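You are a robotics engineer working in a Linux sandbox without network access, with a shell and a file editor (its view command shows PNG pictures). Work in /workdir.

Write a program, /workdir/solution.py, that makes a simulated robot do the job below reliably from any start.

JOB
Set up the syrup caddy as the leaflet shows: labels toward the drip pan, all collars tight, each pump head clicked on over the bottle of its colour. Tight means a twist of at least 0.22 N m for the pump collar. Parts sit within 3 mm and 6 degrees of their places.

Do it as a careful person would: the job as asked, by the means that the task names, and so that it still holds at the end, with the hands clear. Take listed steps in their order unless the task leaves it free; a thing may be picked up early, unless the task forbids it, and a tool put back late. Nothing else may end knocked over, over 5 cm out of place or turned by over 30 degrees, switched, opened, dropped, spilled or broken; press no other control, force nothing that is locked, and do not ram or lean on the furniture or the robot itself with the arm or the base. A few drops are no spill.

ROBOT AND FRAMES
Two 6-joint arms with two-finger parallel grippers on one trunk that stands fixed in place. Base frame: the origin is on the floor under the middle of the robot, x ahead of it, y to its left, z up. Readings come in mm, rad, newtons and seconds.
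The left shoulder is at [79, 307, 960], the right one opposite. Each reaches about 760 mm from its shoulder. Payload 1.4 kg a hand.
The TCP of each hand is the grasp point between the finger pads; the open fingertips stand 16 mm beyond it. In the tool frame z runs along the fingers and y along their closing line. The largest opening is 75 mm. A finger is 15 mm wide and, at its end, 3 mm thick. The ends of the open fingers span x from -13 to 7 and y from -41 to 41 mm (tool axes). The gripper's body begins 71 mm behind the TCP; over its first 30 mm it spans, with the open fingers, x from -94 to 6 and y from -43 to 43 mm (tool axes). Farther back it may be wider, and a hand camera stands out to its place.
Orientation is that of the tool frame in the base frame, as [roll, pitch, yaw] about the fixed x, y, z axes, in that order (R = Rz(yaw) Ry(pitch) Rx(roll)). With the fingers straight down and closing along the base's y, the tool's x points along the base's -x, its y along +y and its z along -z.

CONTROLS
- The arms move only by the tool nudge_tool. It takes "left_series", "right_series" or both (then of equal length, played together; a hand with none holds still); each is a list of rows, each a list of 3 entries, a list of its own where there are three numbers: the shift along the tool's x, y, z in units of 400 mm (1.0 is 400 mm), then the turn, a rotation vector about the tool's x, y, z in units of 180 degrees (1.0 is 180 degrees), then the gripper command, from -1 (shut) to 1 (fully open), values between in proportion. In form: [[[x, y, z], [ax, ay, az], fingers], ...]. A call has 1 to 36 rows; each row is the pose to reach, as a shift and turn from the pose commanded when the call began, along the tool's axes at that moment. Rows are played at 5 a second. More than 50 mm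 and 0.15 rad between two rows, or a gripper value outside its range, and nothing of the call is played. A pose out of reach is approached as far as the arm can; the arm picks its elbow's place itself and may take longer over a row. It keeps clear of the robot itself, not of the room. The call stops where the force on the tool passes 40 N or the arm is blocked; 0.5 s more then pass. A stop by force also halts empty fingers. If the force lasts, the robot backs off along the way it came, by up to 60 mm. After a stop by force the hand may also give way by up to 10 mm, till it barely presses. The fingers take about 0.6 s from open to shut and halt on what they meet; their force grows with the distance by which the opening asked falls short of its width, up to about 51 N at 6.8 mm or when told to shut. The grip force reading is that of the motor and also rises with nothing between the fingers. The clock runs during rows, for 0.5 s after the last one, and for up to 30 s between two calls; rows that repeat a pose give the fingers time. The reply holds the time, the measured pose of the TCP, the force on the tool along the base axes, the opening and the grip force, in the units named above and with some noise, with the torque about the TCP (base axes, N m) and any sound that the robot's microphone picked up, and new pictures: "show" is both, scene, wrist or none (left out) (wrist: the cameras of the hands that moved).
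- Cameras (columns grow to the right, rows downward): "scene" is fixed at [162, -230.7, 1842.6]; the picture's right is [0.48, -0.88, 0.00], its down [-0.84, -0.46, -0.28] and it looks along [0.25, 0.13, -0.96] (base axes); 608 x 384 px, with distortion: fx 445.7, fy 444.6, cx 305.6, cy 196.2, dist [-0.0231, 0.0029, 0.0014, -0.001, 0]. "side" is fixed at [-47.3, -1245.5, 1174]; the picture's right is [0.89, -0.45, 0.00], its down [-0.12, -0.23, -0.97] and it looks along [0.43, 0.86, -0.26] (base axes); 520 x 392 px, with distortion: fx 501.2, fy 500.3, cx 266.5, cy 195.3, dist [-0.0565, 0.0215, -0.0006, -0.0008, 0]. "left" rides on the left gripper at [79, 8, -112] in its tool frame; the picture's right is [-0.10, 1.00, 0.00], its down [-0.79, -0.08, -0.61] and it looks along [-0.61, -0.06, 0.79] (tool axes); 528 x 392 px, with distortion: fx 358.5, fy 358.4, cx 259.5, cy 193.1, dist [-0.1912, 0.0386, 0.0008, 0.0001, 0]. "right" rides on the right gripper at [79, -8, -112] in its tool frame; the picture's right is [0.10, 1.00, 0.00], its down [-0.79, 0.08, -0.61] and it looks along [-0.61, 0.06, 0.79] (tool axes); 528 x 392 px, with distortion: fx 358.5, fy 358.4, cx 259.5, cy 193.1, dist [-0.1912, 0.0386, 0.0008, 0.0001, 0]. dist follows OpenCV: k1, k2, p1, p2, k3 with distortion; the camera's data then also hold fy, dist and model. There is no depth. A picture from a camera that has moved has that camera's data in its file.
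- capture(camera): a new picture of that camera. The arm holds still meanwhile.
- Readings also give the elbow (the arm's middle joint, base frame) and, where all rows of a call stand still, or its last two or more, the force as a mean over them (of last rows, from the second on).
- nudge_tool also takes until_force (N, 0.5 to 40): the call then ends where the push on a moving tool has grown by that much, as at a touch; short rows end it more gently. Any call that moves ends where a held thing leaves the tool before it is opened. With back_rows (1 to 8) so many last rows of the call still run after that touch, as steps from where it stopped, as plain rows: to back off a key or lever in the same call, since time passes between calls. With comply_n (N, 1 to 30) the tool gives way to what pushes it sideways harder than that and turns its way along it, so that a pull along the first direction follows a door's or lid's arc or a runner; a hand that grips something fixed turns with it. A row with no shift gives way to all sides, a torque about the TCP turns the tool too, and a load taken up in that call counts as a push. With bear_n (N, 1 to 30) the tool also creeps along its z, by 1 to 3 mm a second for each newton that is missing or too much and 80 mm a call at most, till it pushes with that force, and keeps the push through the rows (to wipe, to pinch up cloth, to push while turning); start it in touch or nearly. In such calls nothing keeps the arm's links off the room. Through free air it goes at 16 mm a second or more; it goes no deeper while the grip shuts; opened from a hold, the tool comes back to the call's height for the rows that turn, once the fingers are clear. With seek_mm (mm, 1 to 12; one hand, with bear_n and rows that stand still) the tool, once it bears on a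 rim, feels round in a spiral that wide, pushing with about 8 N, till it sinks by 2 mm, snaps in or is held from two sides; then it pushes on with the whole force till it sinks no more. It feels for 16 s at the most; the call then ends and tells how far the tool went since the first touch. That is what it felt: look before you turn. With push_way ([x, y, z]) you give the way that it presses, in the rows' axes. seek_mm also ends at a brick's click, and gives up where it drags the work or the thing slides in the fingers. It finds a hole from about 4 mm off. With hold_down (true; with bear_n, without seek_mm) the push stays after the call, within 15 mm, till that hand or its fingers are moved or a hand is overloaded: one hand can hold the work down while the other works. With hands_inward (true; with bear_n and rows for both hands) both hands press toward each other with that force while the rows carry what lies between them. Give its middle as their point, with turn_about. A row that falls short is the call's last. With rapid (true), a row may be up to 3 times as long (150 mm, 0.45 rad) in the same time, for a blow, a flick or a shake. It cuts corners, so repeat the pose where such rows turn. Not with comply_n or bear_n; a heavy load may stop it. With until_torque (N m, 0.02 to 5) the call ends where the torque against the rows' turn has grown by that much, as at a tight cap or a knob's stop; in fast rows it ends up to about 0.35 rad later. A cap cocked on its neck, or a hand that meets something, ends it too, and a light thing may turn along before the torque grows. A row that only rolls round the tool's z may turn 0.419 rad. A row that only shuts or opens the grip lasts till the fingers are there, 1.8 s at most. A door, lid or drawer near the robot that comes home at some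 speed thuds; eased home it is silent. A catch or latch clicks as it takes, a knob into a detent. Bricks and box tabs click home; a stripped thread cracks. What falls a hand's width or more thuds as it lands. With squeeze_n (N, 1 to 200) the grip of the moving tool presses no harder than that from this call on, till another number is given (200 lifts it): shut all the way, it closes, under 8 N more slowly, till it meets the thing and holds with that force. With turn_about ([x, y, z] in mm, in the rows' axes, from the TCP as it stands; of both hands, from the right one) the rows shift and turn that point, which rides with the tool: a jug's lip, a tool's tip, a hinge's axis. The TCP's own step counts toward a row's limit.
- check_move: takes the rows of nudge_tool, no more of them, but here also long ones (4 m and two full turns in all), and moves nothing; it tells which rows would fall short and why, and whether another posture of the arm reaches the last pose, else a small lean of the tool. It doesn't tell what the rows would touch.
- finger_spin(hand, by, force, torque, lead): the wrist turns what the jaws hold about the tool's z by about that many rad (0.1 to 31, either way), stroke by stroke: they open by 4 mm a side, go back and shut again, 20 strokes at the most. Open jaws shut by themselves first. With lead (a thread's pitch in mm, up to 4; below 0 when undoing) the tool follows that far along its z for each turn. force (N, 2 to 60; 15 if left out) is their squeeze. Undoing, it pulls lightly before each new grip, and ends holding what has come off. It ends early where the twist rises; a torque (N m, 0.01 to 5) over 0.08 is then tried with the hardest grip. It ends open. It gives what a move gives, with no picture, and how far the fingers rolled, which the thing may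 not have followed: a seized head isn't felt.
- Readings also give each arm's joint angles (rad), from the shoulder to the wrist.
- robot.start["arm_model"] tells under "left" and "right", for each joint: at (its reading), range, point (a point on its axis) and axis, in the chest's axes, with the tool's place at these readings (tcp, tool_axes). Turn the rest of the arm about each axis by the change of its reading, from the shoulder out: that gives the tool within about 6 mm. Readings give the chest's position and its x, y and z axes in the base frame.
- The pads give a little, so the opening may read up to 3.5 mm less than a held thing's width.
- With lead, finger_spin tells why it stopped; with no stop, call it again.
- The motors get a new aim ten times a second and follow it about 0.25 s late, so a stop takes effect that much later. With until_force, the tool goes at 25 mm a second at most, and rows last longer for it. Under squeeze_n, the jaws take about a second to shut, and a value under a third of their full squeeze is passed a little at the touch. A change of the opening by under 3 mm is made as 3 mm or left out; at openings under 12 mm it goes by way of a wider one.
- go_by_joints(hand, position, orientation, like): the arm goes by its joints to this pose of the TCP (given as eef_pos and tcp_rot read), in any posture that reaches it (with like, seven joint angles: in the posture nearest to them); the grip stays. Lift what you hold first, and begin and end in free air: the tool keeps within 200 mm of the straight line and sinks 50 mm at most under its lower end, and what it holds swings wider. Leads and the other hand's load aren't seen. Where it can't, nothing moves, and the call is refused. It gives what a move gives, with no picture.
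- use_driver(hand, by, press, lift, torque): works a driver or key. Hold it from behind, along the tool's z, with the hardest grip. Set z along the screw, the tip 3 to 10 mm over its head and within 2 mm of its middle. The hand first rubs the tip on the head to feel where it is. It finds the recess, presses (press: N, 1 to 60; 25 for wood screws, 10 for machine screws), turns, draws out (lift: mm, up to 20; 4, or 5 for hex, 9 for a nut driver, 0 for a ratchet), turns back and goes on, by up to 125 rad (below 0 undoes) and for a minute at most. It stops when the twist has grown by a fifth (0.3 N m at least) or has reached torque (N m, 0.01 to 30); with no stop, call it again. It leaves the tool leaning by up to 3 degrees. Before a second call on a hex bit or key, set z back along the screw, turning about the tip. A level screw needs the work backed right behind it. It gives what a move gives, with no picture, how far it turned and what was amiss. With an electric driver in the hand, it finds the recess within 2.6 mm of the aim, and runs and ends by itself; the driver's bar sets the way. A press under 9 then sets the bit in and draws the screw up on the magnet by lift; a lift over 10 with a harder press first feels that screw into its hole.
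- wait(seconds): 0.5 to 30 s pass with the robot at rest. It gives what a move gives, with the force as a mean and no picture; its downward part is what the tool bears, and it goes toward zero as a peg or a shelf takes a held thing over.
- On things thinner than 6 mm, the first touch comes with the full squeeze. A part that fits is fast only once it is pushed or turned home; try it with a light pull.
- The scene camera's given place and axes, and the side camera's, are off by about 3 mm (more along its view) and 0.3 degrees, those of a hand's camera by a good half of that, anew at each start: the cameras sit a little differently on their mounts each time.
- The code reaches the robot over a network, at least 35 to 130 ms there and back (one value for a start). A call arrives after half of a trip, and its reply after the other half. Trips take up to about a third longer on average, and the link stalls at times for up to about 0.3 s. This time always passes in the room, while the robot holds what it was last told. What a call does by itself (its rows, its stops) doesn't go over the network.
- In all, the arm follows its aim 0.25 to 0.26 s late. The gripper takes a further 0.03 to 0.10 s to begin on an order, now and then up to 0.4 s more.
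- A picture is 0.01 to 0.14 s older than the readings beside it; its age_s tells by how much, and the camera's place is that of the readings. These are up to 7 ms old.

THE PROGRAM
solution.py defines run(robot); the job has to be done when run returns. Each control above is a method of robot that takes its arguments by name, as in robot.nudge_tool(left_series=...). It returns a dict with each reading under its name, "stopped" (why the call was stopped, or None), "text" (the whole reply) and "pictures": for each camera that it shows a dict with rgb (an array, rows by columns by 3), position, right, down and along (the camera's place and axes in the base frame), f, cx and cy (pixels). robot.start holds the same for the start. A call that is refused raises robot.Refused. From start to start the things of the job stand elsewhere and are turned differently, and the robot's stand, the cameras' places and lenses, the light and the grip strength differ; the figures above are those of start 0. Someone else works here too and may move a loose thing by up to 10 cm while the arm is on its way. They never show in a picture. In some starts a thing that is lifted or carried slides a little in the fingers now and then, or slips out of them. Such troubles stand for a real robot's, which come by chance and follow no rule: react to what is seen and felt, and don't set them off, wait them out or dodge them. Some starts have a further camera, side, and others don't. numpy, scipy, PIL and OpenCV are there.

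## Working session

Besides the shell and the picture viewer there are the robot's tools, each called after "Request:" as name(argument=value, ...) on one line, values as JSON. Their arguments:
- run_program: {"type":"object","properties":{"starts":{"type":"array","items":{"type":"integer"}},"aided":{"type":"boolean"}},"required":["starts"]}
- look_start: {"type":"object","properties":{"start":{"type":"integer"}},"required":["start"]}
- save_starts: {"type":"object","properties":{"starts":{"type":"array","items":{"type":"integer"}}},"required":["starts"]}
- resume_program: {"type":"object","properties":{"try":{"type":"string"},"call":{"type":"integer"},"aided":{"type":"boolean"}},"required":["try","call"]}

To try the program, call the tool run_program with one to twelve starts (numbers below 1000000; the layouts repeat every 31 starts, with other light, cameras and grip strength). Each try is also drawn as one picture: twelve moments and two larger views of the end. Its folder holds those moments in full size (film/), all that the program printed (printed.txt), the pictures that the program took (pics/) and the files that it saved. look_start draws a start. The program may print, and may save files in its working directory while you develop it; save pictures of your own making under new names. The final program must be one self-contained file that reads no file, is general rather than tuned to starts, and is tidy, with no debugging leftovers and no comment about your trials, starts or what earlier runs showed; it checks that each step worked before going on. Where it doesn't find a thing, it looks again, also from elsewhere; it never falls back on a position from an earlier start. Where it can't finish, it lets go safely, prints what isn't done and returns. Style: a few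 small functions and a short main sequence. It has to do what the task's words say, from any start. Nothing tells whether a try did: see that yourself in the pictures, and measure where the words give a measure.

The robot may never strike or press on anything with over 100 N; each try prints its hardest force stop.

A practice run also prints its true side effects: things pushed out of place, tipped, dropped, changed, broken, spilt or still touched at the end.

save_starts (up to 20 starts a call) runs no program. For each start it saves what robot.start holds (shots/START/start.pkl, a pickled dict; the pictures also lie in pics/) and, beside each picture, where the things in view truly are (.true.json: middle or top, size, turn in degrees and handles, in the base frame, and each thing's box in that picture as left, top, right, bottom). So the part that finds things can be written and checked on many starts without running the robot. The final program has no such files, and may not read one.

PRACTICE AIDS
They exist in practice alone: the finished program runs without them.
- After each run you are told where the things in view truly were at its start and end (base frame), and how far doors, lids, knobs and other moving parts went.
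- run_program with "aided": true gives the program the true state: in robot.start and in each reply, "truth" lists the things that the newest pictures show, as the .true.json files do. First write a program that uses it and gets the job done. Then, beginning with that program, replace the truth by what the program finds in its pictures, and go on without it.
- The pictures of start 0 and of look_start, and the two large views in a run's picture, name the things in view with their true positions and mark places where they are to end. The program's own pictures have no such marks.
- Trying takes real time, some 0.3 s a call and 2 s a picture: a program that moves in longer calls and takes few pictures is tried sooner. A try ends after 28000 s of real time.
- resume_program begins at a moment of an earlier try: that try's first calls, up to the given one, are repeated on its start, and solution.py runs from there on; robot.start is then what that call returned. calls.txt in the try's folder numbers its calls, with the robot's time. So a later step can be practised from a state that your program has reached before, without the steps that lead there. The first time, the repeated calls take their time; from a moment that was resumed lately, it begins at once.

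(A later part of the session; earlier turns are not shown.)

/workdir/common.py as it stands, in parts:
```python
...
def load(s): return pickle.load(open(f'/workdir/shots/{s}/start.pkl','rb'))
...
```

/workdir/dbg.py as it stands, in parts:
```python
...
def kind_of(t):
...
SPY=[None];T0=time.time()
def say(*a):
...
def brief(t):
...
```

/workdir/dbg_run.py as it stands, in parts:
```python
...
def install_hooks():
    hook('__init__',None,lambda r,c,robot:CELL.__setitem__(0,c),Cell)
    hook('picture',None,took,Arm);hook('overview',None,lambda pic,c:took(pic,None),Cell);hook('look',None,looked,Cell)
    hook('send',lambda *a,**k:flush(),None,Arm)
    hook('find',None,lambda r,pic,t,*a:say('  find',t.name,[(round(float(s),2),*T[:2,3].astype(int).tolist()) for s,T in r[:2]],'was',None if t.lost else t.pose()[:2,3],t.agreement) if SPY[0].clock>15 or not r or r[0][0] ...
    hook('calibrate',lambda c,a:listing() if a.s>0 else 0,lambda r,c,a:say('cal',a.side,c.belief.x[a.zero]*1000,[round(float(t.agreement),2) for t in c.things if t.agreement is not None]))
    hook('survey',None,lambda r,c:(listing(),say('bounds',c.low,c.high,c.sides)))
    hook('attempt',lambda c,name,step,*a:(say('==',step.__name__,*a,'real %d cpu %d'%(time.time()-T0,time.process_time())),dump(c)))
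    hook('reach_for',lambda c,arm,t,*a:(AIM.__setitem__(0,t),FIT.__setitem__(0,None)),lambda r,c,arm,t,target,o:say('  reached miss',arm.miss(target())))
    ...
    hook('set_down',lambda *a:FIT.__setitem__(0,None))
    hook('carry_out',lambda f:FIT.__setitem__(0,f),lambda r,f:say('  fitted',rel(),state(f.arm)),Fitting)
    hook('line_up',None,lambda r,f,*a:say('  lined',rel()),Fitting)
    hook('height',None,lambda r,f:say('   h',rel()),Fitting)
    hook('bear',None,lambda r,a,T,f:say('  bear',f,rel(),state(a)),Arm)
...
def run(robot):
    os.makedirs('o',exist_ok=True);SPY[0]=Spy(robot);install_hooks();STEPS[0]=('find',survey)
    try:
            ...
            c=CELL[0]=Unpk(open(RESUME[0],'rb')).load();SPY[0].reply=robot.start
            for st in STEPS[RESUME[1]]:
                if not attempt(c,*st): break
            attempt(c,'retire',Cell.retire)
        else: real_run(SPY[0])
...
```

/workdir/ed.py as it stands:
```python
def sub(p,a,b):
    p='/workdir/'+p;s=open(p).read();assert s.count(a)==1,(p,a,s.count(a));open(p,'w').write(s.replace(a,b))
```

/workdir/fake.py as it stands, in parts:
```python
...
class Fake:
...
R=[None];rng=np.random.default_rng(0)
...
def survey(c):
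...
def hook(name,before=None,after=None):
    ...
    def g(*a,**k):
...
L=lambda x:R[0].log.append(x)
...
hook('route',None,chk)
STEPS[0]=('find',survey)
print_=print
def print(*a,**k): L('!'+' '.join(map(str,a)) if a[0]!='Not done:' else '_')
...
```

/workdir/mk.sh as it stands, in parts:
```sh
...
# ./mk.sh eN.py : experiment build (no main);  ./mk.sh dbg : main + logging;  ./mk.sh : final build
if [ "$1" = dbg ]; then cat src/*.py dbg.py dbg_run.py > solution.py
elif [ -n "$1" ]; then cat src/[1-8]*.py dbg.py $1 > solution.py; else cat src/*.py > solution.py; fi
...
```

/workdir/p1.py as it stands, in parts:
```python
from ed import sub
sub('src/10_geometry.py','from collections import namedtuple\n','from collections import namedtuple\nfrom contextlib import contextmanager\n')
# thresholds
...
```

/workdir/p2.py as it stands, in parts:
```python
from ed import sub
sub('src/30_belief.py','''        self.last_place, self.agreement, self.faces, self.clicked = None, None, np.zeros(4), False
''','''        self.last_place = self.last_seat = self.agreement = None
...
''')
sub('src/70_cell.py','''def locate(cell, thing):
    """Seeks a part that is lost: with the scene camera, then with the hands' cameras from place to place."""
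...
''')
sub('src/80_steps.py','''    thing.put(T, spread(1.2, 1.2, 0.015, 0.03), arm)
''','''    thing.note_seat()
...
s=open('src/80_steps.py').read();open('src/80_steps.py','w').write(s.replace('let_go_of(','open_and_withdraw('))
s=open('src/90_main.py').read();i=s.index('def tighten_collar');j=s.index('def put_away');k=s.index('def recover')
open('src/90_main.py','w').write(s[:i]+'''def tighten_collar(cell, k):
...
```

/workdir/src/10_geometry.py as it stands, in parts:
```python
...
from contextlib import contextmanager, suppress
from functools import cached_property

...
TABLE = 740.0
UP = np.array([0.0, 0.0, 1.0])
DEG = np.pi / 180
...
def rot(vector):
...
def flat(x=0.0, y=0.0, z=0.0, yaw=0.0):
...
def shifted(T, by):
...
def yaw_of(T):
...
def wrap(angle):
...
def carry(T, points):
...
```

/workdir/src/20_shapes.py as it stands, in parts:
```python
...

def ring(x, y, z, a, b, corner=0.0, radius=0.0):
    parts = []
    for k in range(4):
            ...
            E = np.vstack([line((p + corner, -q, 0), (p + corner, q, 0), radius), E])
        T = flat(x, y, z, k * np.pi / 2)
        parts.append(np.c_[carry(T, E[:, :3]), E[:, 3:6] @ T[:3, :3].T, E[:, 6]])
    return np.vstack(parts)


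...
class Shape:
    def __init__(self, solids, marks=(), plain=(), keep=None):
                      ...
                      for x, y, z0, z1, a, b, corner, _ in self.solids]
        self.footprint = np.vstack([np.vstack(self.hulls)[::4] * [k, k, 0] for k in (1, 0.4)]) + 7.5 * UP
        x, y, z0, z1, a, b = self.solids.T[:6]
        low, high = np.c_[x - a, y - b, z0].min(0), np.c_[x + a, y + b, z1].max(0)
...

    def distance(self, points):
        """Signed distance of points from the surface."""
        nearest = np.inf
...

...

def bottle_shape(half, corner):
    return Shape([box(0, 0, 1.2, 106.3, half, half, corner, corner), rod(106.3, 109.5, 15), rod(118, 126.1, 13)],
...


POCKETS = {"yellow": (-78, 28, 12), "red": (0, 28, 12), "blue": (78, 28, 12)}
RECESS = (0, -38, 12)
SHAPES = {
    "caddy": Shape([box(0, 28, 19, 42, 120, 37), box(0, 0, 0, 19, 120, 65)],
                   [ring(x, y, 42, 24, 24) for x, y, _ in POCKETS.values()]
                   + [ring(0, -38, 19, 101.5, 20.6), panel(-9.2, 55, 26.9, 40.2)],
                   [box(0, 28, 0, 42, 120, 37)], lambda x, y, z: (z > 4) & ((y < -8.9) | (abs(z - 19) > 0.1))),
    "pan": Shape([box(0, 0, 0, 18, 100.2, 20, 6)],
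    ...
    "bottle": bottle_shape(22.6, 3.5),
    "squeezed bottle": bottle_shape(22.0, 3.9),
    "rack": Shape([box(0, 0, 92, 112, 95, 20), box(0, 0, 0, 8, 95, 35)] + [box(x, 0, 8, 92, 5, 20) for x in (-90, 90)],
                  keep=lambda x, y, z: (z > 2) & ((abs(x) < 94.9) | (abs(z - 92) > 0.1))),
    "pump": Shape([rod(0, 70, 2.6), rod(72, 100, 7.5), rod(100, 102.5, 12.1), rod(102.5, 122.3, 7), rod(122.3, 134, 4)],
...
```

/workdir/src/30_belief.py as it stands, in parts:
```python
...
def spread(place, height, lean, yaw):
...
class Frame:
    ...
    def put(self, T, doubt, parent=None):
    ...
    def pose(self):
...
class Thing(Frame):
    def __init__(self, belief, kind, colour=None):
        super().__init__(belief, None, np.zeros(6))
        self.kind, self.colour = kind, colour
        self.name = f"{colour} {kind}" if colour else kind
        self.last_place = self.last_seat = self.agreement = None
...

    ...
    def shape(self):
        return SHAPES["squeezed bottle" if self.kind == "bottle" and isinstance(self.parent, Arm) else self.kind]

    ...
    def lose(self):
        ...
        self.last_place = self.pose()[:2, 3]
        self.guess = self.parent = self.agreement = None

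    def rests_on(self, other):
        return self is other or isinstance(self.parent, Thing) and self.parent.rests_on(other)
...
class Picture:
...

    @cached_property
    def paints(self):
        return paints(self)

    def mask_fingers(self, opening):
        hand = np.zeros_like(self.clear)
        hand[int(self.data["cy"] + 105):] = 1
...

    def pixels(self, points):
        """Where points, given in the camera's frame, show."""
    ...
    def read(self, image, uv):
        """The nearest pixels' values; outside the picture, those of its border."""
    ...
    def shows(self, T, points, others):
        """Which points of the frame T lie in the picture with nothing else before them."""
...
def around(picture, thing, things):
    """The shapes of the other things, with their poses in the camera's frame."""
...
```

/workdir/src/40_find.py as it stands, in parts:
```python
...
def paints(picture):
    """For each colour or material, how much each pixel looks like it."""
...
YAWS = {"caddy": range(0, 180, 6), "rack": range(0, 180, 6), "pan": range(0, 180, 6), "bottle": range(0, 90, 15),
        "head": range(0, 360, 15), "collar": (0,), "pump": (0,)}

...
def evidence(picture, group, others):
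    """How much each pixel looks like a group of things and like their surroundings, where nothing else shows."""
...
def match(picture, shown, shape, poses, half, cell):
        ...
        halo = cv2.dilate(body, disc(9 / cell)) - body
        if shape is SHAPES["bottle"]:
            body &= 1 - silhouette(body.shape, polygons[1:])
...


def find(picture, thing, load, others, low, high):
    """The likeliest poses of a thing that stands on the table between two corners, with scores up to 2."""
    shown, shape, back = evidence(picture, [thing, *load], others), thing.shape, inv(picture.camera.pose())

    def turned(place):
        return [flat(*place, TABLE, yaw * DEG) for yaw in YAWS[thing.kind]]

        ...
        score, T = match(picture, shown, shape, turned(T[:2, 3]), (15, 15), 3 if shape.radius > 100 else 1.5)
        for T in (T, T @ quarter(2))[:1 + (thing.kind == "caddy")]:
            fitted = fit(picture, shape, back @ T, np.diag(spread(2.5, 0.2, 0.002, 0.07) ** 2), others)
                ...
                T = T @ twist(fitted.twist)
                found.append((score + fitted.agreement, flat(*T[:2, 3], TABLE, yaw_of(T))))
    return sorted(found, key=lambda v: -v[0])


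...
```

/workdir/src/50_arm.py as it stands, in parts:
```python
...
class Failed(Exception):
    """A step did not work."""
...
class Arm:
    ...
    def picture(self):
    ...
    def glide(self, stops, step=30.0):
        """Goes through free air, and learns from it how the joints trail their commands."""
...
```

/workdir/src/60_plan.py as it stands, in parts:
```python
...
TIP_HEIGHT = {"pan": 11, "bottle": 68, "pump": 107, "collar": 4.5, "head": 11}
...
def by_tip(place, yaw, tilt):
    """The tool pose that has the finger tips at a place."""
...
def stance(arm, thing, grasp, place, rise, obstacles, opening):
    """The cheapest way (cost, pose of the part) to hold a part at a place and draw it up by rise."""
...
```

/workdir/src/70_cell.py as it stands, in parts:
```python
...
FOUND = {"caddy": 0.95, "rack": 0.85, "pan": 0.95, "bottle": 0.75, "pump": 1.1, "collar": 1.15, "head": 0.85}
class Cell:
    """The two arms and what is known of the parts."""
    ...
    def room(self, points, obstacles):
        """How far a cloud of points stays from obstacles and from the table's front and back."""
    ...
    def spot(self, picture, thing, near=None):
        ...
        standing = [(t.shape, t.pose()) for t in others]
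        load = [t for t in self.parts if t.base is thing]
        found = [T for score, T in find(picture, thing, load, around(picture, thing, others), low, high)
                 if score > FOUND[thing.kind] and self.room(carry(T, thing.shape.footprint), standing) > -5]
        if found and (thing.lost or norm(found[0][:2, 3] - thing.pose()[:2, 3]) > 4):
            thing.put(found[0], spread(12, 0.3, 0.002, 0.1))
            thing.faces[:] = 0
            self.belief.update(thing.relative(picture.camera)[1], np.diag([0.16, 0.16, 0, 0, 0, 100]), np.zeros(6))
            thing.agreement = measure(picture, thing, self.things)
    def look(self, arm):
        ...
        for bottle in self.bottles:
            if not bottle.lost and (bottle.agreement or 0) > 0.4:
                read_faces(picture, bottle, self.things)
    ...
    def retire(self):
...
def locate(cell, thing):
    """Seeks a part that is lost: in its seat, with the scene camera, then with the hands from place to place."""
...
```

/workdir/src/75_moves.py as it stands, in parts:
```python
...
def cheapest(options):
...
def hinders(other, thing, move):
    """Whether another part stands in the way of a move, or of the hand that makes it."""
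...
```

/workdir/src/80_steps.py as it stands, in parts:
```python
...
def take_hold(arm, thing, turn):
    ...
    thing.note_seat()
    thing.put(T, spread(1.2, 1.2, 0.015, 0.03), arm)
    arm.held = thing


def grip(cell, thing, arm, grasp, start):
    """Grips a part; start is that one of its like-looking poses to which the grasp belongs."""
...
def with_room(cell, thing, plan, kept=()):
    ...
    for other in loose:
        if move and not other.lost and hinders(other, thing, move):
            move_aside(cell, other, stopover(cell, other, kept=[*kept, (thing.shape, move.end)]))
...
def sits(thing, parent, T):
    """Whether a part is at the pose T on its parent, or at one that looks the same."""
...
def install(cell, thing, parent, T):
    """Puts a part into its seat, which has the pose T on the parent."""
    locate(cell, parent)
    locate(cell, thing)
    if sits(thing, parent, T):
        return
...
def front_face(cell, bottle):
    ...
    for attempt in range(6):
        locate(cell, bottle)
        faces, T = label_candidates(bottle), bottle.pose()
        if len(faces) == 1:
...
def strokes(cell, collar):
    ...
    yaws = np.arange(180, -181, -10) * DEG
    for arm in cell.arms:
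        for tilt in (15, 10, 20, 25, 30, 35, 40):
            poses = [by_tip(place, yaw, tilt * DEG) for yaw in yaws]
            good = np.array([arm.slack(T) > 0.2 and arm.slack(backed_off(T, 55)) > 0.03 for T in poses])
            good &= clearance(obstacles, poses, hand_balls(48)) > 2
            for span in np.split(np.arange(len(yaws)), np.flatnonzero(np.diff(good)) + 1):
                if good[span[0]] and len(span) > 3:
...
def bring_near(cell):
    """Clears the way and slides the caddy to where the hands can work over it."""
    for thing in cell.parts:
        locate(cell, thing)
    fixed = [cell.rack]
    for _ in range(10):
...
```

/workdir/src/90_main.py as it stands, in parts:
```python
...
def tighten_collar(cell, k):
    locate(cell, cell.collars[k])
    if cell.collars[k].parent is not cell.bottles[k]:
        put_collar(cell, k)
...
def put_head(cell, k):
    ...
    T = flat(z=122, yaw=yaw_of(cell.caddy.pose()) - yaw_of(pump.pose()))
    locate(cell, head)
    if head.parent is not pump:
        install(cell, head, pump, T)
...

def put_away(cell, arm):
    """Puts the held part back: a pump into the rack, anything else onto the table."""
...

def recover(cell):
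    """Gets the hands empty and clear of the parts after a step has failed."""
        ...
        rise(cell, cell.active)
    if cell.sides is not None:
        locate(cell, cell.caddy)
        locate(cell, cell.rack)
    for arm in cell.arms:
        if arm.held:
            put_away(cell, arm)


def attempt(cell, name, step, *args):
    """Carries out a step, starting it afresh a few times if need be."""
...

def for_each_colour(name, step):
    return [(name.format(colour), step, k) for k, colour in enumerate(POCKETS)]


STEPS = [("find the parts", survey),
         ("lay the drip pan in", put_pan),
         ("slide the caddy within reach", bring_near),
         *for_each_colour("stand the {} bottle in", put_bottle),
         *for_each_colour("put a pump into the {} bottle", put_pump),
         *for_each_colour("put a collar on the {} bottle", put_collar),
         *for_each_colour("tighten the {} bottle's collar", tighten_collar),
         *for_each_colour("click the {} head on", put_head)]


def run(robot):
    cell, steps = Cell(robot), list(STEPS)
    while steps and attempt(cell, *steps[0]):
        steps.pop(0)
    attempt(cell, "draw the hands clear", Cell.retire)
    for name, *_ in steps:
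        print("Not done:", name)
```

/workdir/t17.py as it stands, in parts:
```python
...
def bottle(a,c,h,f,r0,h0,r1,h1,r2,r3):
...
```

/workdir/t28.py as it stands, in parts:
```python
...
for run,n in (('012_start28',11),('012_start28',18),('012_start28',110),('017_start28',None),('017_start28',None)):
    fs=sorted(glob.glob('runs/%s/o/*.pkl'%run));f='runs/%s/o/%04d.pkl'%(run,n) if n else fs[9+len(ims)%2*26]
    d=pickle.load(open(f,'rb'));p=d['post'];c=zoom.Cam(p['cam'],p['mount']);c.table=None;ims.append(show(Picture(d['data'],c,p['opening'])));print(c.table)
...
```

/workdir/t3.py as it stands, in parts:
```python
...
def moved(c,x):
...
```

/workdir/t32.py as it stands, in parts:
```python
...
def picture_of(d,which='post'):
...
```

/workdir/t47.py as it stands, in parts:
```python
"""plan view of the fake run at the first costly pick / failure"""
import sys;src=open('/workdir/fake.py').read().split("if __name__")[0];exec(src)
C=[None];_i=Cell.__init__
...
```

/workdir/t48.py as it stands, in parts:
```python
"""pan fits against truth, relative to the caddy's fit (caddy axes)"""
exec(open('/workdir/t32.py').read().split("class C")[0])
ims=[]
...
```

```bash
cd /workdir && cat t32.py | head -40; cat load.py; cat > p3.py <<'EOF'
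from ed import sub
sub('src/20_shapes.py','''def ring(x, y, z, a, b, corner=0.0, radius=0.0):''','''def moved(T, edges):
    return np.c_[carry(T, edges[:, :3]), edges[:, 3:6] @ T[:3, :3].T, edges[:, 6]]


def ring(x, y, z, a, b, corner=0.0, radius=0.0):''')
sub('src/20_shapes.py','''        T = flat(x, y, z, k * np.pi / 2)
        parts.append(np.c_[carry(T, E[:, :3]), E[:, 3:6] @ T[:3, :3].T, E[:, 6]])
''','''        parts.append(moved(flat(x, y, z, k * np.pi / 2), E))
''')
sub('src/20_shapes.py','''        self.footprint = np.vstack([np.vstack(self.hulls)[::4] * [k, k, 0] for k in (1, 0.4)]) + 7.5 * UP
''','')
sub('src/20_shapes.py','''    def distance(self, points):
''','''    @cached_property
    def footprint(self):
        return np.vstack([np.vstack(self.hulls)[::4] * [k, k, 0] for k in (1, 0.4)]) + 7.5 * UP

    def distance(self, points):
''')
sub('src/20_shapes.py','''def bottle_shape(half, corner):''','''class Toppled(Shape):
    def __init__(self, upright, T):
        """A shape that lies at the pose T."""
        self.upright, self.back = upright, inv(T)
        self.edges, self.hulls = moved(T, upright.edges), [carry(T, hull) for hull in upright.hulls]
        self.middle, self.radius = carry(T, upright.middle), upright.radius

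    def distance(self, points):
        return self.upright.distance(carry(self.back, points))


def bottle_shape(half, corner):''')
sub('src/20_shapes.py','''RECESS = (0, -38, 12)
''','''RECESS = (0, -38, 12)
LYING = pose(rot([-np.pi / 2, 0, 0]), (0, -53.8, 22.6))
''')
sub('src/20_shapes.py','''    "squeezed bottle": bottle_shape(22.0, 3.9),
''','''    "squeezed bottle": bottle_shape(22.0, 3.9),
    "lying bottle": Toppled(bottle_shape(22.6, 3.5), LYING),
''')
sub('src/30_belief.py','''        self.kind, self.colour = kind, colour
''','''        self.kind, self.form, self.colour = kind, kind, colour
''')
sub('src/30_belief.py','''isinstance(self.parent, Arm) else self.kind]''','''isinstance(self.parent, Arm) else self.form]''')
sub('src/30_belief.py','''        self.guess = self.parent = self.agreement = None
''','''        self.guess = self.parent = self.agreement = None
        self.form = self.kind
''')
sub('src/40_find.py','''        "head": range(0, 360, 15), "collar": (0,), "pump": (0,)}''','''        "lying bottle": range(0, 180, 8), "head": range(0, 360, 15), "collar": (0,), "pump": (0,)}''')
sub('src/40_find.py','''        if shape is SHAPES["bottle"]:''','''        if shape in (SHAPES["bottle"], SHAPES["lying bottle"]):''')
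sub('src/40_find.py','''def find(picture, thing, load, others, low, high):
    """The likeliest poses of a thing that stands on the table between two corners, with scores up to 2."""
    shown, shape, back = evidence(picture, [thing, *load], others), thing.shape, inv(picture.camera.pose())
''','''def find(picture, form, group, others, low, high):
    """Likely places (score up to 2, form, pose) of a thing and its load on the table between two corners."""
    shown, shape, back = evidence(picture, group, others), SHAPES[form], inv(picture.camera.pose())
''')
sub('src/40_find.py','YAWS[thing.kind]]','YAWS[form]]')
sub('src/40_find.py','''[:1 + (thing.kind == "caddy")]''','''[:1 + (form in ("caddy", "lying bottle"))]''')
sub('src/40_find.py','''                found.append((score + fitted.agreement, flat(*T[:2, 3], TABLE, yaw_of(T))))
    return sorted(found, key=lambda v: -v[0])
''','''                found.append((score + fitted.agreement, form, flat(*T[:2, 3], TABLE, yaw_of(T))))
    return found
''')
sub('src/70_cell.py','''        load = [t for t in self.parts if t.base is thing]
        found = [T for score, T in find(picture, thing, load, around(picture, thing, others), low, high)
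                 if score > FOUND[thing.kind] and self.room(carry(T, thing.shape.footprint), standing) > -5]
        if found and (thing.lost or norm(found[0][:2, 3] - thing.pose()[:2, 3]) > 4):
            thing.put(found[0], spread(12, 0.3, 0.002, 0.1))
            thing.faces[:] = 0
''','''        group = [t for t in self.parts if t.rests_on(thing)]
        forms = [thing.kind] + ["lying bottle"] * (thing.kind == "bottle" and thing.last_place is not None)
        found = [v for form in forms for v in find(picture, form, group, around(picture, thing, others), low, high)
                 if v[0] > FOUND[thing.kind] and self.room(carry(v[2], SHAPES[form].footprint), standing) > -5]
        _, form, T = max(found, key=lambda v: v[0], default=(0, None, None))
        if form and (thing.lost or norm(T[:2, 3] - thing.pose()[:2, 3]) > 4):
            thing.put(T, spread(12, 0.3, 0.002, 0.1))
            thing.form, thing.faces = form, np.zeros(4)
''')
sub('src/70_cell.py','''            if not bottle.lost and (bottle.agreement or 0) > 0.4:''','''            if not bottle.lost and bottle.form == "bottle" and (bottle.agreement or 0) > 0.4:''')
EOF
python3 p3.py && ./mk.sh dbg; ls runs/023_start130/o | head -80 | tr '\n' ' '
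```

```text
"""find() scores on saved pictures: true hit (colour/agreement) and the best false alternative"""
exec(open('/workdir/load.py').read())
def picture_of(d,which='post'):
    B=Belief();S=d[which];cam=Frame(B,S['cam'],np.ones(6));cam.table=d['post']['table'];pic=Picture(d['data'],cam)
    if S['side']:
        cam.local=lambda:S['mount'];cam.pose=lambda:S['cam'];pic=Picture(d['data'],cam,S['opening'])
    return B,pic
def scores(pic,t,others,low,high):
    got=[];f=fit;m=match
    r=find(pic,t,others,(low+high)/2,(high-low)/2);return r
class C: room=Cell.room
def best(pic,t,ts):
    r=[(s,T) for s,T in find(pic,t,around(pic,None,ts),C.low,C.high) if C().room(carry(T,t.shape.footprint),[(u.shape,u.pose()) for u in ts])>-5];return r[0] if r else (0,None)
if __name__=='__main__':
  for s in eval(sys.argv[1]):
    fs=sorted(glob.glob('runs/018_start%d/o/*.pkl'%s))[:5]
    tr=[x for x in pickle.load(open(fs[0],'rb'))['truth'] if kind_of(x)[0] and kind_of(x)[0]!='pump'];TB={}
    if not any(kind_of(x)[0]=='rack' for x in tr):
        ps=np.array([x['centre'] for x in pickle.load(open(fs[0],'rb'))['truth'] if kind_of(x)[0]=='pump']);v=ps[ps[:,0].argmax()]-ps[ps[:,0].argmin()];tr.append(dict(name='rack',centre=ps.mean(0),foot_top_z=[740],yaw=np.degrees(np.arctan2(v[1],v[0]))))
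    for f in fs:
        d=pickle.load(open(f,'rb'));B,pic=picture_of(d);S=d['post'];out=[]
        off=np.median([T[:3,3]-min((tpose(x) for x in tr if kind_of(x)==(k,c)),key=lambda P:norm(P[:3,3]-T[:3,3]))[:3,3] for k,c,T,*_ in S['things'] if k not in('pump','rack')],0)*[1,1,0]
        ts=[]
        for x in tr:
            t=Thing(B,*kind_of(x));c=[T for k,col,T,*_ in S['things'] if (k,col)==kind_of(x) and norm(T[:2,3]-tpose(x)[:2,3])<25]
            t.put(c[0] if c else shifted(tpose(x),off),np.ones(6));ts.append(t)
        pic.camera.table=TB.get(S['side'],np.array([0.07,-0.17,5.05]));balance(pic,ts if S['side'] else []);TB[S['side']]=pic.camera.table;t0=time.process_time()
        if not S['side']: e=front_edge(pic);C.low=np.array([e,[t for t in ts if t.kind=='rack'][0].pose()[1,3]-30]);C.high=np.array([e+380,600])
        for t in ts:
            T=inv(pic.camera.pose())@t.pose();oth=around(pic,t,ts);share=pic.trace(t.shape,T,oth)[3]
            if S['side'] and t.kind in('caddy','rack') or share<.7 or T[2,3]<50: continue
            sc,P=best(pic,t,[u for u in ts if u is not t]);ok=P is not None and norm(P[:2,3]-t.pose()[:2,3])<12
            fs_,Q=best(pic,t,ts)
            out.append('%s%s:%.2f%s'%((t.colour or '')[:1],t.kind[:2],sc,'' if ok else 'X')+('(f%.2f %s)'%(fs_,Q[:2,3].astype(int)) if fs_>.8 else ''))
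        print(s,(S['side'] or 'scene')[0],*out,'%.1fs'%((time.process_time()-t0)/max(len(out),1)/2),flush=True)
import glob,sys
for f in sorted(glob.glob('/workdir/src/*.py')): exec(compile(open(f).read(),f,'exec'))
exec(open('/workdir/dbg.py').read())
from mont import mont
import common
np.set_printoptions(precision=2,suppress=True,linewidth=190)
2053 solution.py
0000.cell 0003.jpg 0003.pkl 0005.jpg 0005.pkl 0007.jpg 0007.pkl 0010.jpg 0010.pkl 0012.cell 0012.jpg 0012.pkl 0015.jpg 0015.pkl 0017.jpg 0017.pkl 0025.jpg 0025.pkl 0039.jpg 0039.pkl 0042.cell 0042.jpg 0042.pkl 0045.jpg 0045.pkl 0047.jpg 0047.pkl 0058.jpg 0058.pkl 0061.cell 0061.jpg 0061.pkl 0064.jpg 0064.pkl 0066.jpg 0066.pkl 0072.jpg 0072.pkl 0082.cell 0082.jpg 0082.pkl 0085.jpg 0085.pkl 0087.jpg 0087.pkl 0090.jpg 0090.pkl 0092.jpg 0092.pkl 0098.jpg 0098.pkl 0104.jpg 0104.pkl 0108.jpg 0108.pkl 0110.jpg 0110.pkl 0122.jpg 0122.pkl 0125.jpg 0125.pkl 0127.jpg 0127.pkl 0129.jpg 0129.pkl 0133.jpg 0133.pkl 0136.jpg 0136.pkl 0138.jpg 0138.pkl 0140.jpg 0140.pkl 0142.jpg 0142.pkl 0145.jpg 0145.pkl 0148.jpg 0148.pkl 0150.jpg 
```

```bash
cd /workdir && cat > t59.py <<'EOF'
"""upright vs lying scores on saved pictures: t59.py RUN_startS [first call] [step]"""
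exec(open('/workdir/t32.py').read().split("def scores")[0])
class C: room=Cell.room
first=int(sys.argv[2]) if len(sys.argv)>2 else 0;step=int(sys.argv[3]) if len(sys.argv)>3 else 1
for f in [f for f in sorted(glob.glob('runs/%s/o/*.pkl'%sys.argv[1])) if int(f[-8:-4])>=first][::step][:int(sys.argv[4]) if len(sys.argv)>4 else 14]:
    d=pickle.load(open(f,'rb'));B,pic=picture_of(d);S=d['post'];C.low,C.high=S['low'],S['high'];out=[]
    ts=[]
    for k,c,T,held,*_ in S['things']:
        t=Thing(B,k,c);t.put(T,np.ones(6));ts.append(t)
    for x in d['truth']:
        k,c=kind_of(x)
        if k!='bottle' or abs(x['foot_top_z'][0]-740)>3: continue
        t=Thing(B,k,c);others=[u for u in ts if (u.kind,u.colour)!=(k,c)];near=np.array(x['centre'][:2])
        if not pic.shows(inv(pic.camera.pose()),np.array([x['centre']]),()).any(): continue
        o='%s%s'%(c[0],'LY' if x['tilt']>45 else 'up');t0=time.process_time()
        for form in ('bottle','lying bottle'):
            r=sorted([v for v in find(pic,form,[t],around(pic,t,others),*np.clip([near-125,near+125],C.low,C.high)) if C().room(carry(v[2],SHAPES[form].footprint),[(u.shape,u.pose()) for u in others])>-5],key=lambda v:-v[0])
            if not r: o+=' -';continue
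            s,_,T=r[0];o+=' %.2f'%s
            if form!='bottle' and x['tilt']>45:
                back=[v[0] for v in r if v[2][:2,1]@T[:2,1]<0]
                o+='(d%d neck%d rev%.2f)'%(norm(carry(T,SHAPES[form].middle)[:2]-near),np.degrees(np.arctan2(T[1,1],T[0,1])),back[0] if back else 0)
        out.append(o)
    print(f[-8:-4],(S['side'] or 'scene')[0],' | '.join(out),flush=True)
EOF
(python3 t59.py 023_start130 122 2 > /tmp/a.txt &  python3 t59.py 023_start129 119 2 > /tmp/b.txt; wait); python3 t59.py 023_start131 118 4 >/tmp/c.txt; cat /tmp/a.txt; echo; cat /tmp/b.txt; echo; cat /tmp/c.txt
```

```text
0122 s rLY 0.80 1.28(d20 neck18 rev1.20) | bup 1.38 0.58
0127 r bup 1.08 1.21
0133 l rLY 0.47 1.34(d1 neck-161 rev1.19)
0138 r bup 0.84 1.23
0142 r bup 0.86 1.23
0148 s rLY 0.80 1.29(d20 neck18 rev1.21) | bup 1.38 0.58
0152 r bup 0.85 1.21
0157 l rLY 0.47 1.36(d1 neck-161 rev1.18)
0162 r rLY 0.47 1.53(d2 neck-161 rev1.48) | bup 1.12 1.23
0166 r bup 1.08 1.20

0119 s yLY 0.89 1.38(d0 neck-169 rev1.35) | rup 1.47 0.57 | bup 1.48 0.38
0124 l rup - - | bup - -
0129 l yLY 0.47 1.18(d2 neck-168 rev0.95)
0135 l yLY 0.56 1.60(d22 neck11 rev1.54) | rup - - | bup - 0.81
0139 l yLY 0.55 1.62(d22 neck11 rev1.57) | rup - - | bup - 0.84
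0145 s yLY 0.87 1.42(d1 neck-169 rev1.38) | rup 1.48 0.57 | bup 1.49 0.46
0150 l yLY 0.56 1.61(d22 neck12 rev1.56) | rup - - | bup - -
0155 l yLY 0.40 1.07(d2 neck-168 rev1.01)
0160 r yLY 0.57 1.51(d21 neck11 rev1.47) | rup 0.80 - | bup 0.83 0.99
0164 r yLY 0.57 1.51(d21 neck11 rev1.47) | rup 0.81 - | bup 0.90 1.03

0118 s yLY 0.43 1.22(d5 neck159 rev1.20) | rup 1.35 0.41 | bup 1.52 0.79
0128 r 
0136 r bup 0.95 1.10
0145 l yLY 0.59 1.55(d24 neck-20 rev1.52)
0154 l 
0163 r yLY - 1.35(d5 neck159 rev1.10) | rup 0.96 - | bup 1.34 0.86
0171 r yLY - - | rup 0.99 - | bup 1.12 0.92
0181 s yLY 0.48 1.24(d6 neck160 rev1.22) | rup 1.34 0.40 | bup 1.51 0.78
0190 r 
0198 r bup 0.95 1.14
0207 l yLY 0.62 1.58(d25 neck-20 rev1.54)
0216 l 
0225 r yLY - 1.34(d5 neck160 rev1.14) | rup 0.96 - | bup 1.32 0.86
0233 r yLY - - | rup 0.95 - | bup 1.13 1.01
```

```bash
cd /workdir && cat > t60.py <<'EOF'
exec(open('/workdir/t32.py').read().split("def scores")[0])
ims=[]
for r,n in (('130',122),('129',119),('131',118),('130',133),('129',135),('131',145),('130',162),('129',160)):
    d=pickle.load(open('runs/023_start%s/o/%04d.pkl'%(r,n),'rb'));B,pic=picture_of(d)
    x=[x for x in d['truth'] if kind_of(x)[0]=='bottle' and x['tilt']>45][0]
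    p=carry(inv(pic.camera.pose()),np.array(x['centre']));u,v=pic.pixels(p);h=int(95*pic.data['f']/norm(p))
    ims.append(cv2.resize(cv2.getRectSubPix(np.ascontiguousarray(pic.data['rgb'][...,::-1]),(2*h,2*h),(float(u),float(v))),(360,360),interpolation=cv2.INTER_CUBIC))
cv2.imwrite('view/a.png',np.vstack([np.hstack(ims[:4]),np.hstack(ims[4:])]))
EOF
python3 t60.py
```

```text
(no output)
```

View /workdir/view/a.png

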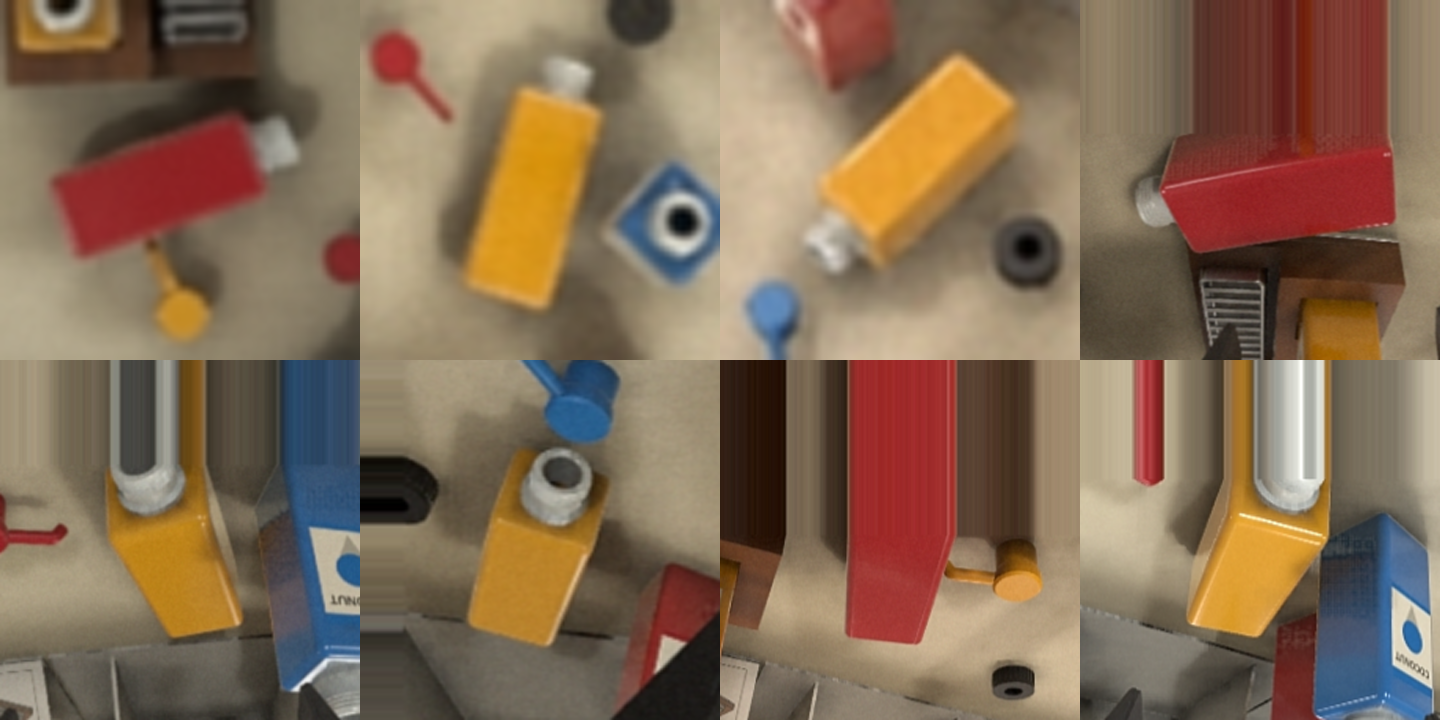

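```bash
cd /workdir && cat > p4.py <<'EOF'
from ed import sub
sub('src/40_find.py','''def find(picture, form, group, others, low, high):''','''def shows_neck(picture, T):
    """How much the neck's place of a bottle that lies at the pose T looks like white plastic."""
    neck = np.array([[x, y, 22.6] for x in (-7, 0, 7) for y in (60, 64, 68)])
    return picture.read(picture.paints["pump"], picture.pixels(carry(inv(picture.camera.pose()) @ T, neck))).mean()


def find(picture, form, group, others, low, high):''')
sub('src/40_find.py','''                found.append((score + fitted.agreement, form,''','''                no_neck = (1 - shows_neck(picture, T)) / 3 if form == "lying bottle" else 0
                found.append((score + fitted.agreement - no_neck, form,''')
sub('src/70_cell.py','''        forms = [thing.kind] + ["lying bottle"] * (thing.kind == "bottle" and thing.last_place is not None)
''','''        from_above = picture.camera is self.camera
        forms = ["bottle", "lying bottle"] if thing.kind == "bottle" and thing.lost and from_above else [thing.form]
''')
EOF
python3 p4.py && sed -i 's/^for f in \[f for f in sorted(glob.glob(\(.*\))) if int/for f in [f for f in sorted(glob.glob(\1)) if (len(sys.argv)<6 or pickle.load(open(f,"rb"))["post"]["side"] is None) and int/' t59.py && for s in 130 129 131; do python3 t59.py 023_start$s 110 1 4 s; done; for d in runs/021_start* runs/022_start*; do python3 t59.py $(basename $d) 0 1 1 s; done
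```

```text
0122 s rLY 0.80 1.20(d1 neck-161 rev0.95) | bup 1.38 0.25
0136 s rLY 0.80 1.21(d1 neck-161 rev0.95) | bup 1.38 0.25
0148 s rLY 0.80 1.21(d1 neck-161 rev0.96) | bup 1.38 0.24
0160 s rLY 0.79 1.21(d1 neck-161 rev0.95) | bup 1.38 0.23
0119 s yLY 0.89 1.35(d0 neck-169 rev1.02) | rup 1.47 0.24 | bup 1.48 0.06
0132 s yLY 0.89 1.41(d1 neck-169 rev1.05) | rup 1.49 0.25 | bup 1.48 0.13
0145 s yLY 0.87 1.39(d1 neck-169 rev1.05) | rup 1.48 0.24 | bup 1.49 0.13
0158 s yLY 0.87 1.40(d1 neck-169 rev1.05) | rup 1.48 0.23 | bup 1.49 0.10
0118 s yLY 0.43 1.22(d5 neck159 rev0.87) | rup 1.35 0.12 | bup 1.52 0.45
0150 s yLY 0.45 1.23(d6 neck159 rev0.87) | rup 1.33 0.08 | bup 1.51 0.45
0181 s yLY 0.48 1.24(d6 neck160 rev0.88) | rup 1.34 0.09 | bup 1.51 0.45
0212 s yLY 0.50 1.22(d5 neck160 rev0.86) | rup 1.34 0.09 | bup 1.52 0.44
0003 s yup 1.34 0.29 | rup 1.57 0.36 | bup 1.33 0.24
0003 s yup 1.26 - | rup 1.36 0.18 | bup 1.44 0.22
0003 s yup 1.29 0.32 | rup 1.21 0.16 | bup 1.05 0.25
0003 s yup 1.46 0.13 | rup 1.51 0.11 | bup 1.34 0.24
0003 s yup 1.38 - | rup 1.39 0.36 | bup 1.38 0.25
0003 s yup 1.23 - | rup 1.53 0.12 | bup 1.28 0.28
0003 s yup 1.15 - | rup 1.15 - | bup 1.46 0.57
0003 s yup 1.28 0.10 | rup 1.50 0.29 | bup 1.50 0.43
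0003 s yup 1.34 0.44 | rup 1.45 - | bup 1.21 0.42
0003 s yup 1.21 - | rup 1.34 0.32 | bup 1.37 0.39
0003 s yup 1.32 - | rup 1.46 0.33 | bup 1.34 0.17
0003 s yup 1.28 - | rup 1.40 0.32 | bup 1.20 0.14
0003 s yup 1.23 0.04 | rup 1.33 0.42 | bup 1.58 0.67
0003 s yup 1.36 - | rup 1.35 0.22 | bup 1.58 0.33
0003 s yup 1.40 0.43 | rup 1.50 0.22 | bup 1.50 0.54
0003 s yup 1.17 0.09 | rup 1.28 0.47 | bup 1.32 0.34
0003 s yup 1.25 0.07 | rup 1.34 0.92 | bup 1.31 0.24
0003 s yup 1.11 - | rup 1.49 0.61 | bup 1.36 0.27
0003 s yup 1.19 - | rup 1.31 0.16 | bup 1.48 0.15
0003 s yup 1.30 0.02 | rup 1.27 - | bup 1.40 0.37
0003 s yup 1.29 - | rup 1.43 0.35 | bup 1.35 0.46
0003 s yup 1.30 0.18 | rup 1.65 0.47 | bup 1.58 0.23
0003 s yup 1.36 0.23 | rup 1.49 0.12 | bup 1.44 0.80
0003 s yup 1.14 0.01 | rup 1.17 0.49 | bup 1.17 0.17
```

```bash
cd /workdir && cat > p5.py <<'EOF'
from ed import sub
sub('src/80_steps.py','''    thing.put(T, spread(1.2, 1.2, 0.015, 0.03), arm)
    arm.held = thing
''','''    thing.put(T, spread(1.2, 1.2, 0.015, 0.03), arm)
    arm.held, thing.form = thing, thing.kind
''')
sub('src/80_steps.py','''    locate(cell, parent)
    locate(cell, thing)
    if sits(thing, parent, T):''','''    if sits(thing, parent, T):''')
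sub('src/80_steps.py','''        locate(cell, bottle)
        faces, T''','''        faces, T''')
sub('src/80_steps.py','''    for thing in cell.parts:
        locate(cell, thing)
    fixed = [cell.rack]''','''    fixed = [cell.rack]''')
sub('src/80_steps.py','''        if move and not other.lost and hinders(''','''        if move and hinders(''')
s=open('src/90_main.py').read()
a=s.index('def put_away');b=s.index('def attempt')
recovery=s[a:b]
s=s[:a]+s[b:]
recovery=recovery.replace('''    if cell.sides is not None:
        locate(cell, cell.caddy)
        locate(cell, cell.rack)
    for arm in cell.arms:
        if arm.held:
            put_away(cell, arm)
''','''    for arm in cell.arms:
        if arm.held:
            locate(cell, cell.caddy)
            locate(cell, cell.rack)
            put_away(cell, arm)
''').replace('def recover(cell)','def free_hands(cell)')
open('src/85_recover.py','w').write('''# ---------------------------------------------------------------- after a mishap

RIGHTING_GRASPS = [by_tip((0, 0, TIP_HEIGHT["bottle"]), way * np.pi / 2, way * tilt * DEG)
                   for way in (1, -1) for tilt in (40, 50, 60)]


'''+recovery+'''def stand_up(cell, bottle):
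    """Picks up a bottle that lies on its side and stands it on the table."""
    start, obstacles = bottle.pose() @ LYING, cell.obstacles(bottle)
    cost, arm, grasp = cheapest((stance(arm, bottle, grasp, start, 80, obstacles, 66)[0], arm, grasp)
                                for arm in cell.arms for grasp in RIGHTING_GRASPS)
    if cost == np.inf:
        raise Failed(f"there is no way to reach the {bottle.name}")
    grip(cell, bottle, arm, grasp, start)
    arm.glide([shifted(arm.pose(), 80 * UP)], 12)
    put_away(cell, arm)


def find_lost(cell):
    """Seeks whatever part is lost, and stands up a bottle that has toppled."""
    for thing in cell.parts:
        locate(cell, thing)
    for bottle in cell.bottles:
        if bottle.form == "lying bottle":
            stand_up(cell, bottle)


''')
s=s.replace('''    locate(cell, cell.collars[k])
''','').replace('''    locate(cell, head)
''','')
s=s[:s.index('def attempt')]+'''def for_each_colour(name, step):
    return [(name.format(colour), partial(step, k=k)) for k, colour in enumerate(POCKETS)]


STEPS = [("lay the drip pan in", put_pan),
         ("slide the caddy within reach", bring_near),
         *for_each_colour("stand the {} bottle in", put_bottle),
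         *for_each_colour("put a pump into the {} bottle", put_pump),
         *for_each_colour("put a collar on the {} bottle", put_collar),
         *for_each_colour("tighten the {} bottle's collar", tighten_collar),
         *for_each_colour("click the {} head on", put_head)]


def attempt(cell, name, *actions):
    """Carries out a step, starting it afresh a few times if need be; tells whether it worked."""
    for _ in range(5):
        try:
            for action in actions:
                action(cell)
            return True
        except (Failed, cell.robot.Refused) as trouble:
            print(f"Trouble in the step '{name}': {trouble}")
    return False


def run(robot):
    cell = Cell(robot)
    going = attempt(cell, "find the parts", survey)
    for name, step in STEPS:
        going = going and attempt(cell, name, free_hands, find_lost, step)
        if not going:
            print("Not done:", name)
    if not attempt(cell, "draw the hands clear", free_hands, Cell.retire):
        print("Not done: draw the hands clear")
'''
open('src/90_main.py','w').write(s)
sub('src/10_geometry.py','from functools import cached_property','from functools import cached_property, partial')
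sub('dbg_run.py',"lambda c,name,step,*a:(say('==',step.__name__,*a,","lambda c,name,*a:(say('==',name,")
sub('dbg_run.py',";STEPS[0]=('find',survey)","")
sub('dbg_run.py',"""            for st in STEPS[RESUME[1]]:
                if not attempt(c,*st): break
            attempt(c,'retire',Cell.retire)""","""            for name,st in STEPS[RESUME[1]]:
                if not attempt(c,name,free_hands,find_lost,st): break
            attempt(c,'retire',free_hands,Cell.retire)""")
sub('dbg_run.py',"hook('carry_out',lambda f:FIT.__setitem__(0,f),","hook('__init__',lambda f,*a:FIT.__setitem__(0,f),None,Fitting);hook('stand_up',lambda c,b:say('stand up',b.name));hook('refit',lambda c,h,T:say('refit',brief(h)))\n    hook('carry_out',None,")
sub('dbg_run.py',"say('  find',t.name,[(round(float(s),2),*T[:2,3].astype(int).tolist()) for s,T in r[:2]],'was',None if t.lost else t.pose()[:2,3],t.agreement) if SPY[0].clock>15 or not r or r[0][0]<1.1 else 0)",
 "say('  find',form,g[0].colour,[(round(float(s),2),*T[:2,3].astype(int).tolist()) for s,_,T in sorted(r,key=lambda v:-v[0])[:2]],'was',None if g[0].lost else g[0].pose()[:2,3],g[0].agreement) if SPY[0].clock>15 or form!='lying bottle' and max([v[0] for v in r]+[0])<1.1 else 0)")
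sub('dbg_run.py',"lambda r,pic,t,*a:say('  find'","lambda r,pic,form,g,*a:say('  find'")
sub('fake.py',"STEPS[0]=('find',survey)\n","")
EOF
python3 p5.py && ./mk.sh && cat > t61.py <<'EOF'
"""fake: topple a bottle at random and stand it up"""
import sys;exec(open('/workdir/fake.py').read().rsplit("if __name__",1)[0])
for n in eval(sys.argv[1]):
  for rep in range(3):
    R[0]=Fake(n);R[0].n=n;c=Cell(R[0]);survey(c);g=np.random.default_rng(n*10+rep);b=c.bottles[rep];P=b.pose()
    for _ in range(50):
        a=g.uniform(0,2*np.pi) if rep else np.arctan2(P[1,3]-300,P[0,3]-60)+np.pi/2+g.normal()*.4
        T=flat(*P[:2,3],TABLE,a)@flat(0,g.uniform(70,95))
        if c.room(carry(T,SHAPES['lying bottle'].footprint),[(u.shape,u.pose()) for u in c.things if u is not b])>2: break
    else: continue
    b.put(T,spread(1,.3,.002,.01));b.form='lying bottle';R[0].log=[];t0=time.time()
    try:
        c.retire();find_lost(c);L('OK')
    except Failed as e: L('FAIL '+str(e))
    print_(n,rep,T[:2,3].astype(int),'neck %d'%np.degrees(wrap(a+np.pi/2)),'cpu%d'%(time.time()-t0),*R[0].log,flush=True)
EOF
./both.sh t61.py "range(0,20,2)" "range(1,20,2)"
```

```text
1962 solution.py
0 0 [503  28] neck 88 cpu1 v OK
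0 1 [474 197] neck 141 cpu1 v OK
0 2 [511  28] neck -175 cpu0 FAIL there is no way to reach the blue bottle
1 0 [424  59] neck 169 cpu1 v OK
1 1 [506 196] neck -53 cpu0 FAIL there is no way to reach the red bottle
1 2 [522 112] neck 158 cpu0 FAIL there is no way to reach the blue bottle
2 0 [517 107] neck 147 cpu0 FAIL there is no way to reach the yellow bottle
2 1 [507  88] neck -117 cpu1 v OK
2 2 [319 126] neck -104 cpu1 v OK
3 1 [563 495] neck 55 cpu0 FAIL there is no way to reach the red bottle
3 2 [477 305] neck 147 cpu1 v OK
4 0 [341 274] neck 140 cpu1 v OK
4 1 [482 227] neck 135 cpu0 FAIL there is no way to reach the red bottle
4 2 [497 399] neck 123 cpu1 v OK
5 0 [500 166] neck 176 cpu0 FAIL there is no way to reach the yellow bottle
5 1 [617 321] neck 69 cpu0 FAIL there is no way to reach the red bottle
5 2 [544 152] neck -48 cpu0 FAIL there is no way to reach the blue bottle
6 0 [476 108] neck 127 cpu0 FAIL there is no way to reach the yellow bottle
6 1 [379 129] neck -113 cpu0 FAIL there is no way to reach the red bottle
6 2 [376  70] neck -50 cpu0 FAIL there is no way to reach the blue bottle
7 0 [500 170] neck -171 cpu0 FAIL there is no way to reach the yellow bottle
7 1 [512 278] neck -178 cpu1 v OK
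7 2 [450 168] neck 31 cpu0 FAIL there is no way to reach the blue bottle
8 1 [468  32] neck -151 cpu1 v OK
8 2 [494  48] neck 89 cpu0 FAIL there is no way to reach the blue bottle
9 0 [481  89] neck 150 cpu1 v OK
9 1 [476 194] neck -126 cpu1 v OK
9 2 [490 112] neck -143 cpu1 v OK
10 1 [458 248] neck 42 cpu0 FAIL there is no way to reach the red bottle
10 2 [536 514] neck 147 cpu1 v OK
11 0 [440 187] neck 126 cpu1 v OK
11 1 [554 322] neck 145 cpu1 v OK
11 2 [481 367] neck 17 cpu0 FAIL there is no way to reach the blue bottle
12 0 [491 309] neck 164 cpu0 FAIL there is no way to reach the yellow bottle
12 1 [419 353] neck 69 cpu0 FAIL there is no way to reach the red bottle
12 2 [589 134] neck 27 cpu0 FAIL there is no way to reach the blue bottle
13 0 [309 228] neck 115 cpu1 v OK
13 1 [583 182] neck -78 cpu0 FAIL there is no way to reach the red bottle
13 2 [471  97] neck 141 cpu0 FAIL there is no way to reach the blue bottle
14 0 [626 133] neck 120 cpu0 FAIL there is no way to reach the yellow bottle
14 1 [589 120] neck -4 cpu0 FAIL there is no way to reach the red bottle
14 2 [486 240] neck 7 cpu0 FAIL there is no way to reach the blue bottle
15 0 [615  86] neck 134 cpu0 FAIL there is no way to reach the yellow bottle
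15 1 [508 111] neck -92 cpu0 FAIL there is no way to reach the red bottle
15 2 [486  94] neck 168 cpu1 v OK
16 0 [533  34] neck 114 cpu0 FAIL there is no way to reach the yellow bottle
16 1 [418 162] neck 175 cpu1 v OK
16 2 [458  18] neck 115 cpu1 v OK
17 0 [506 131] neck 149 cpu1 v OK
17 1 [551 320] neck 126 cpu1 v OK
17 2 [475 164] neck -118 cpu1 v OK
18 0 [462 154] neck 141 cpu1 v OK
18 1 [449 388] neck 13 cpu0 FAIL there is no way to reach the red bottle
18 2 [464 235] neck 149 cpu1 v OK
19 0 [441 156] neck 147 cpu0 FAIL there is no way to reach the yellow bottle
19 1 [549 144] neck 126 cpu0 FAIL there is no way to reach the red bottle
19 2 [461  84] neck -32 cpu0 FAIL there is no way to reach the blue bottle
```

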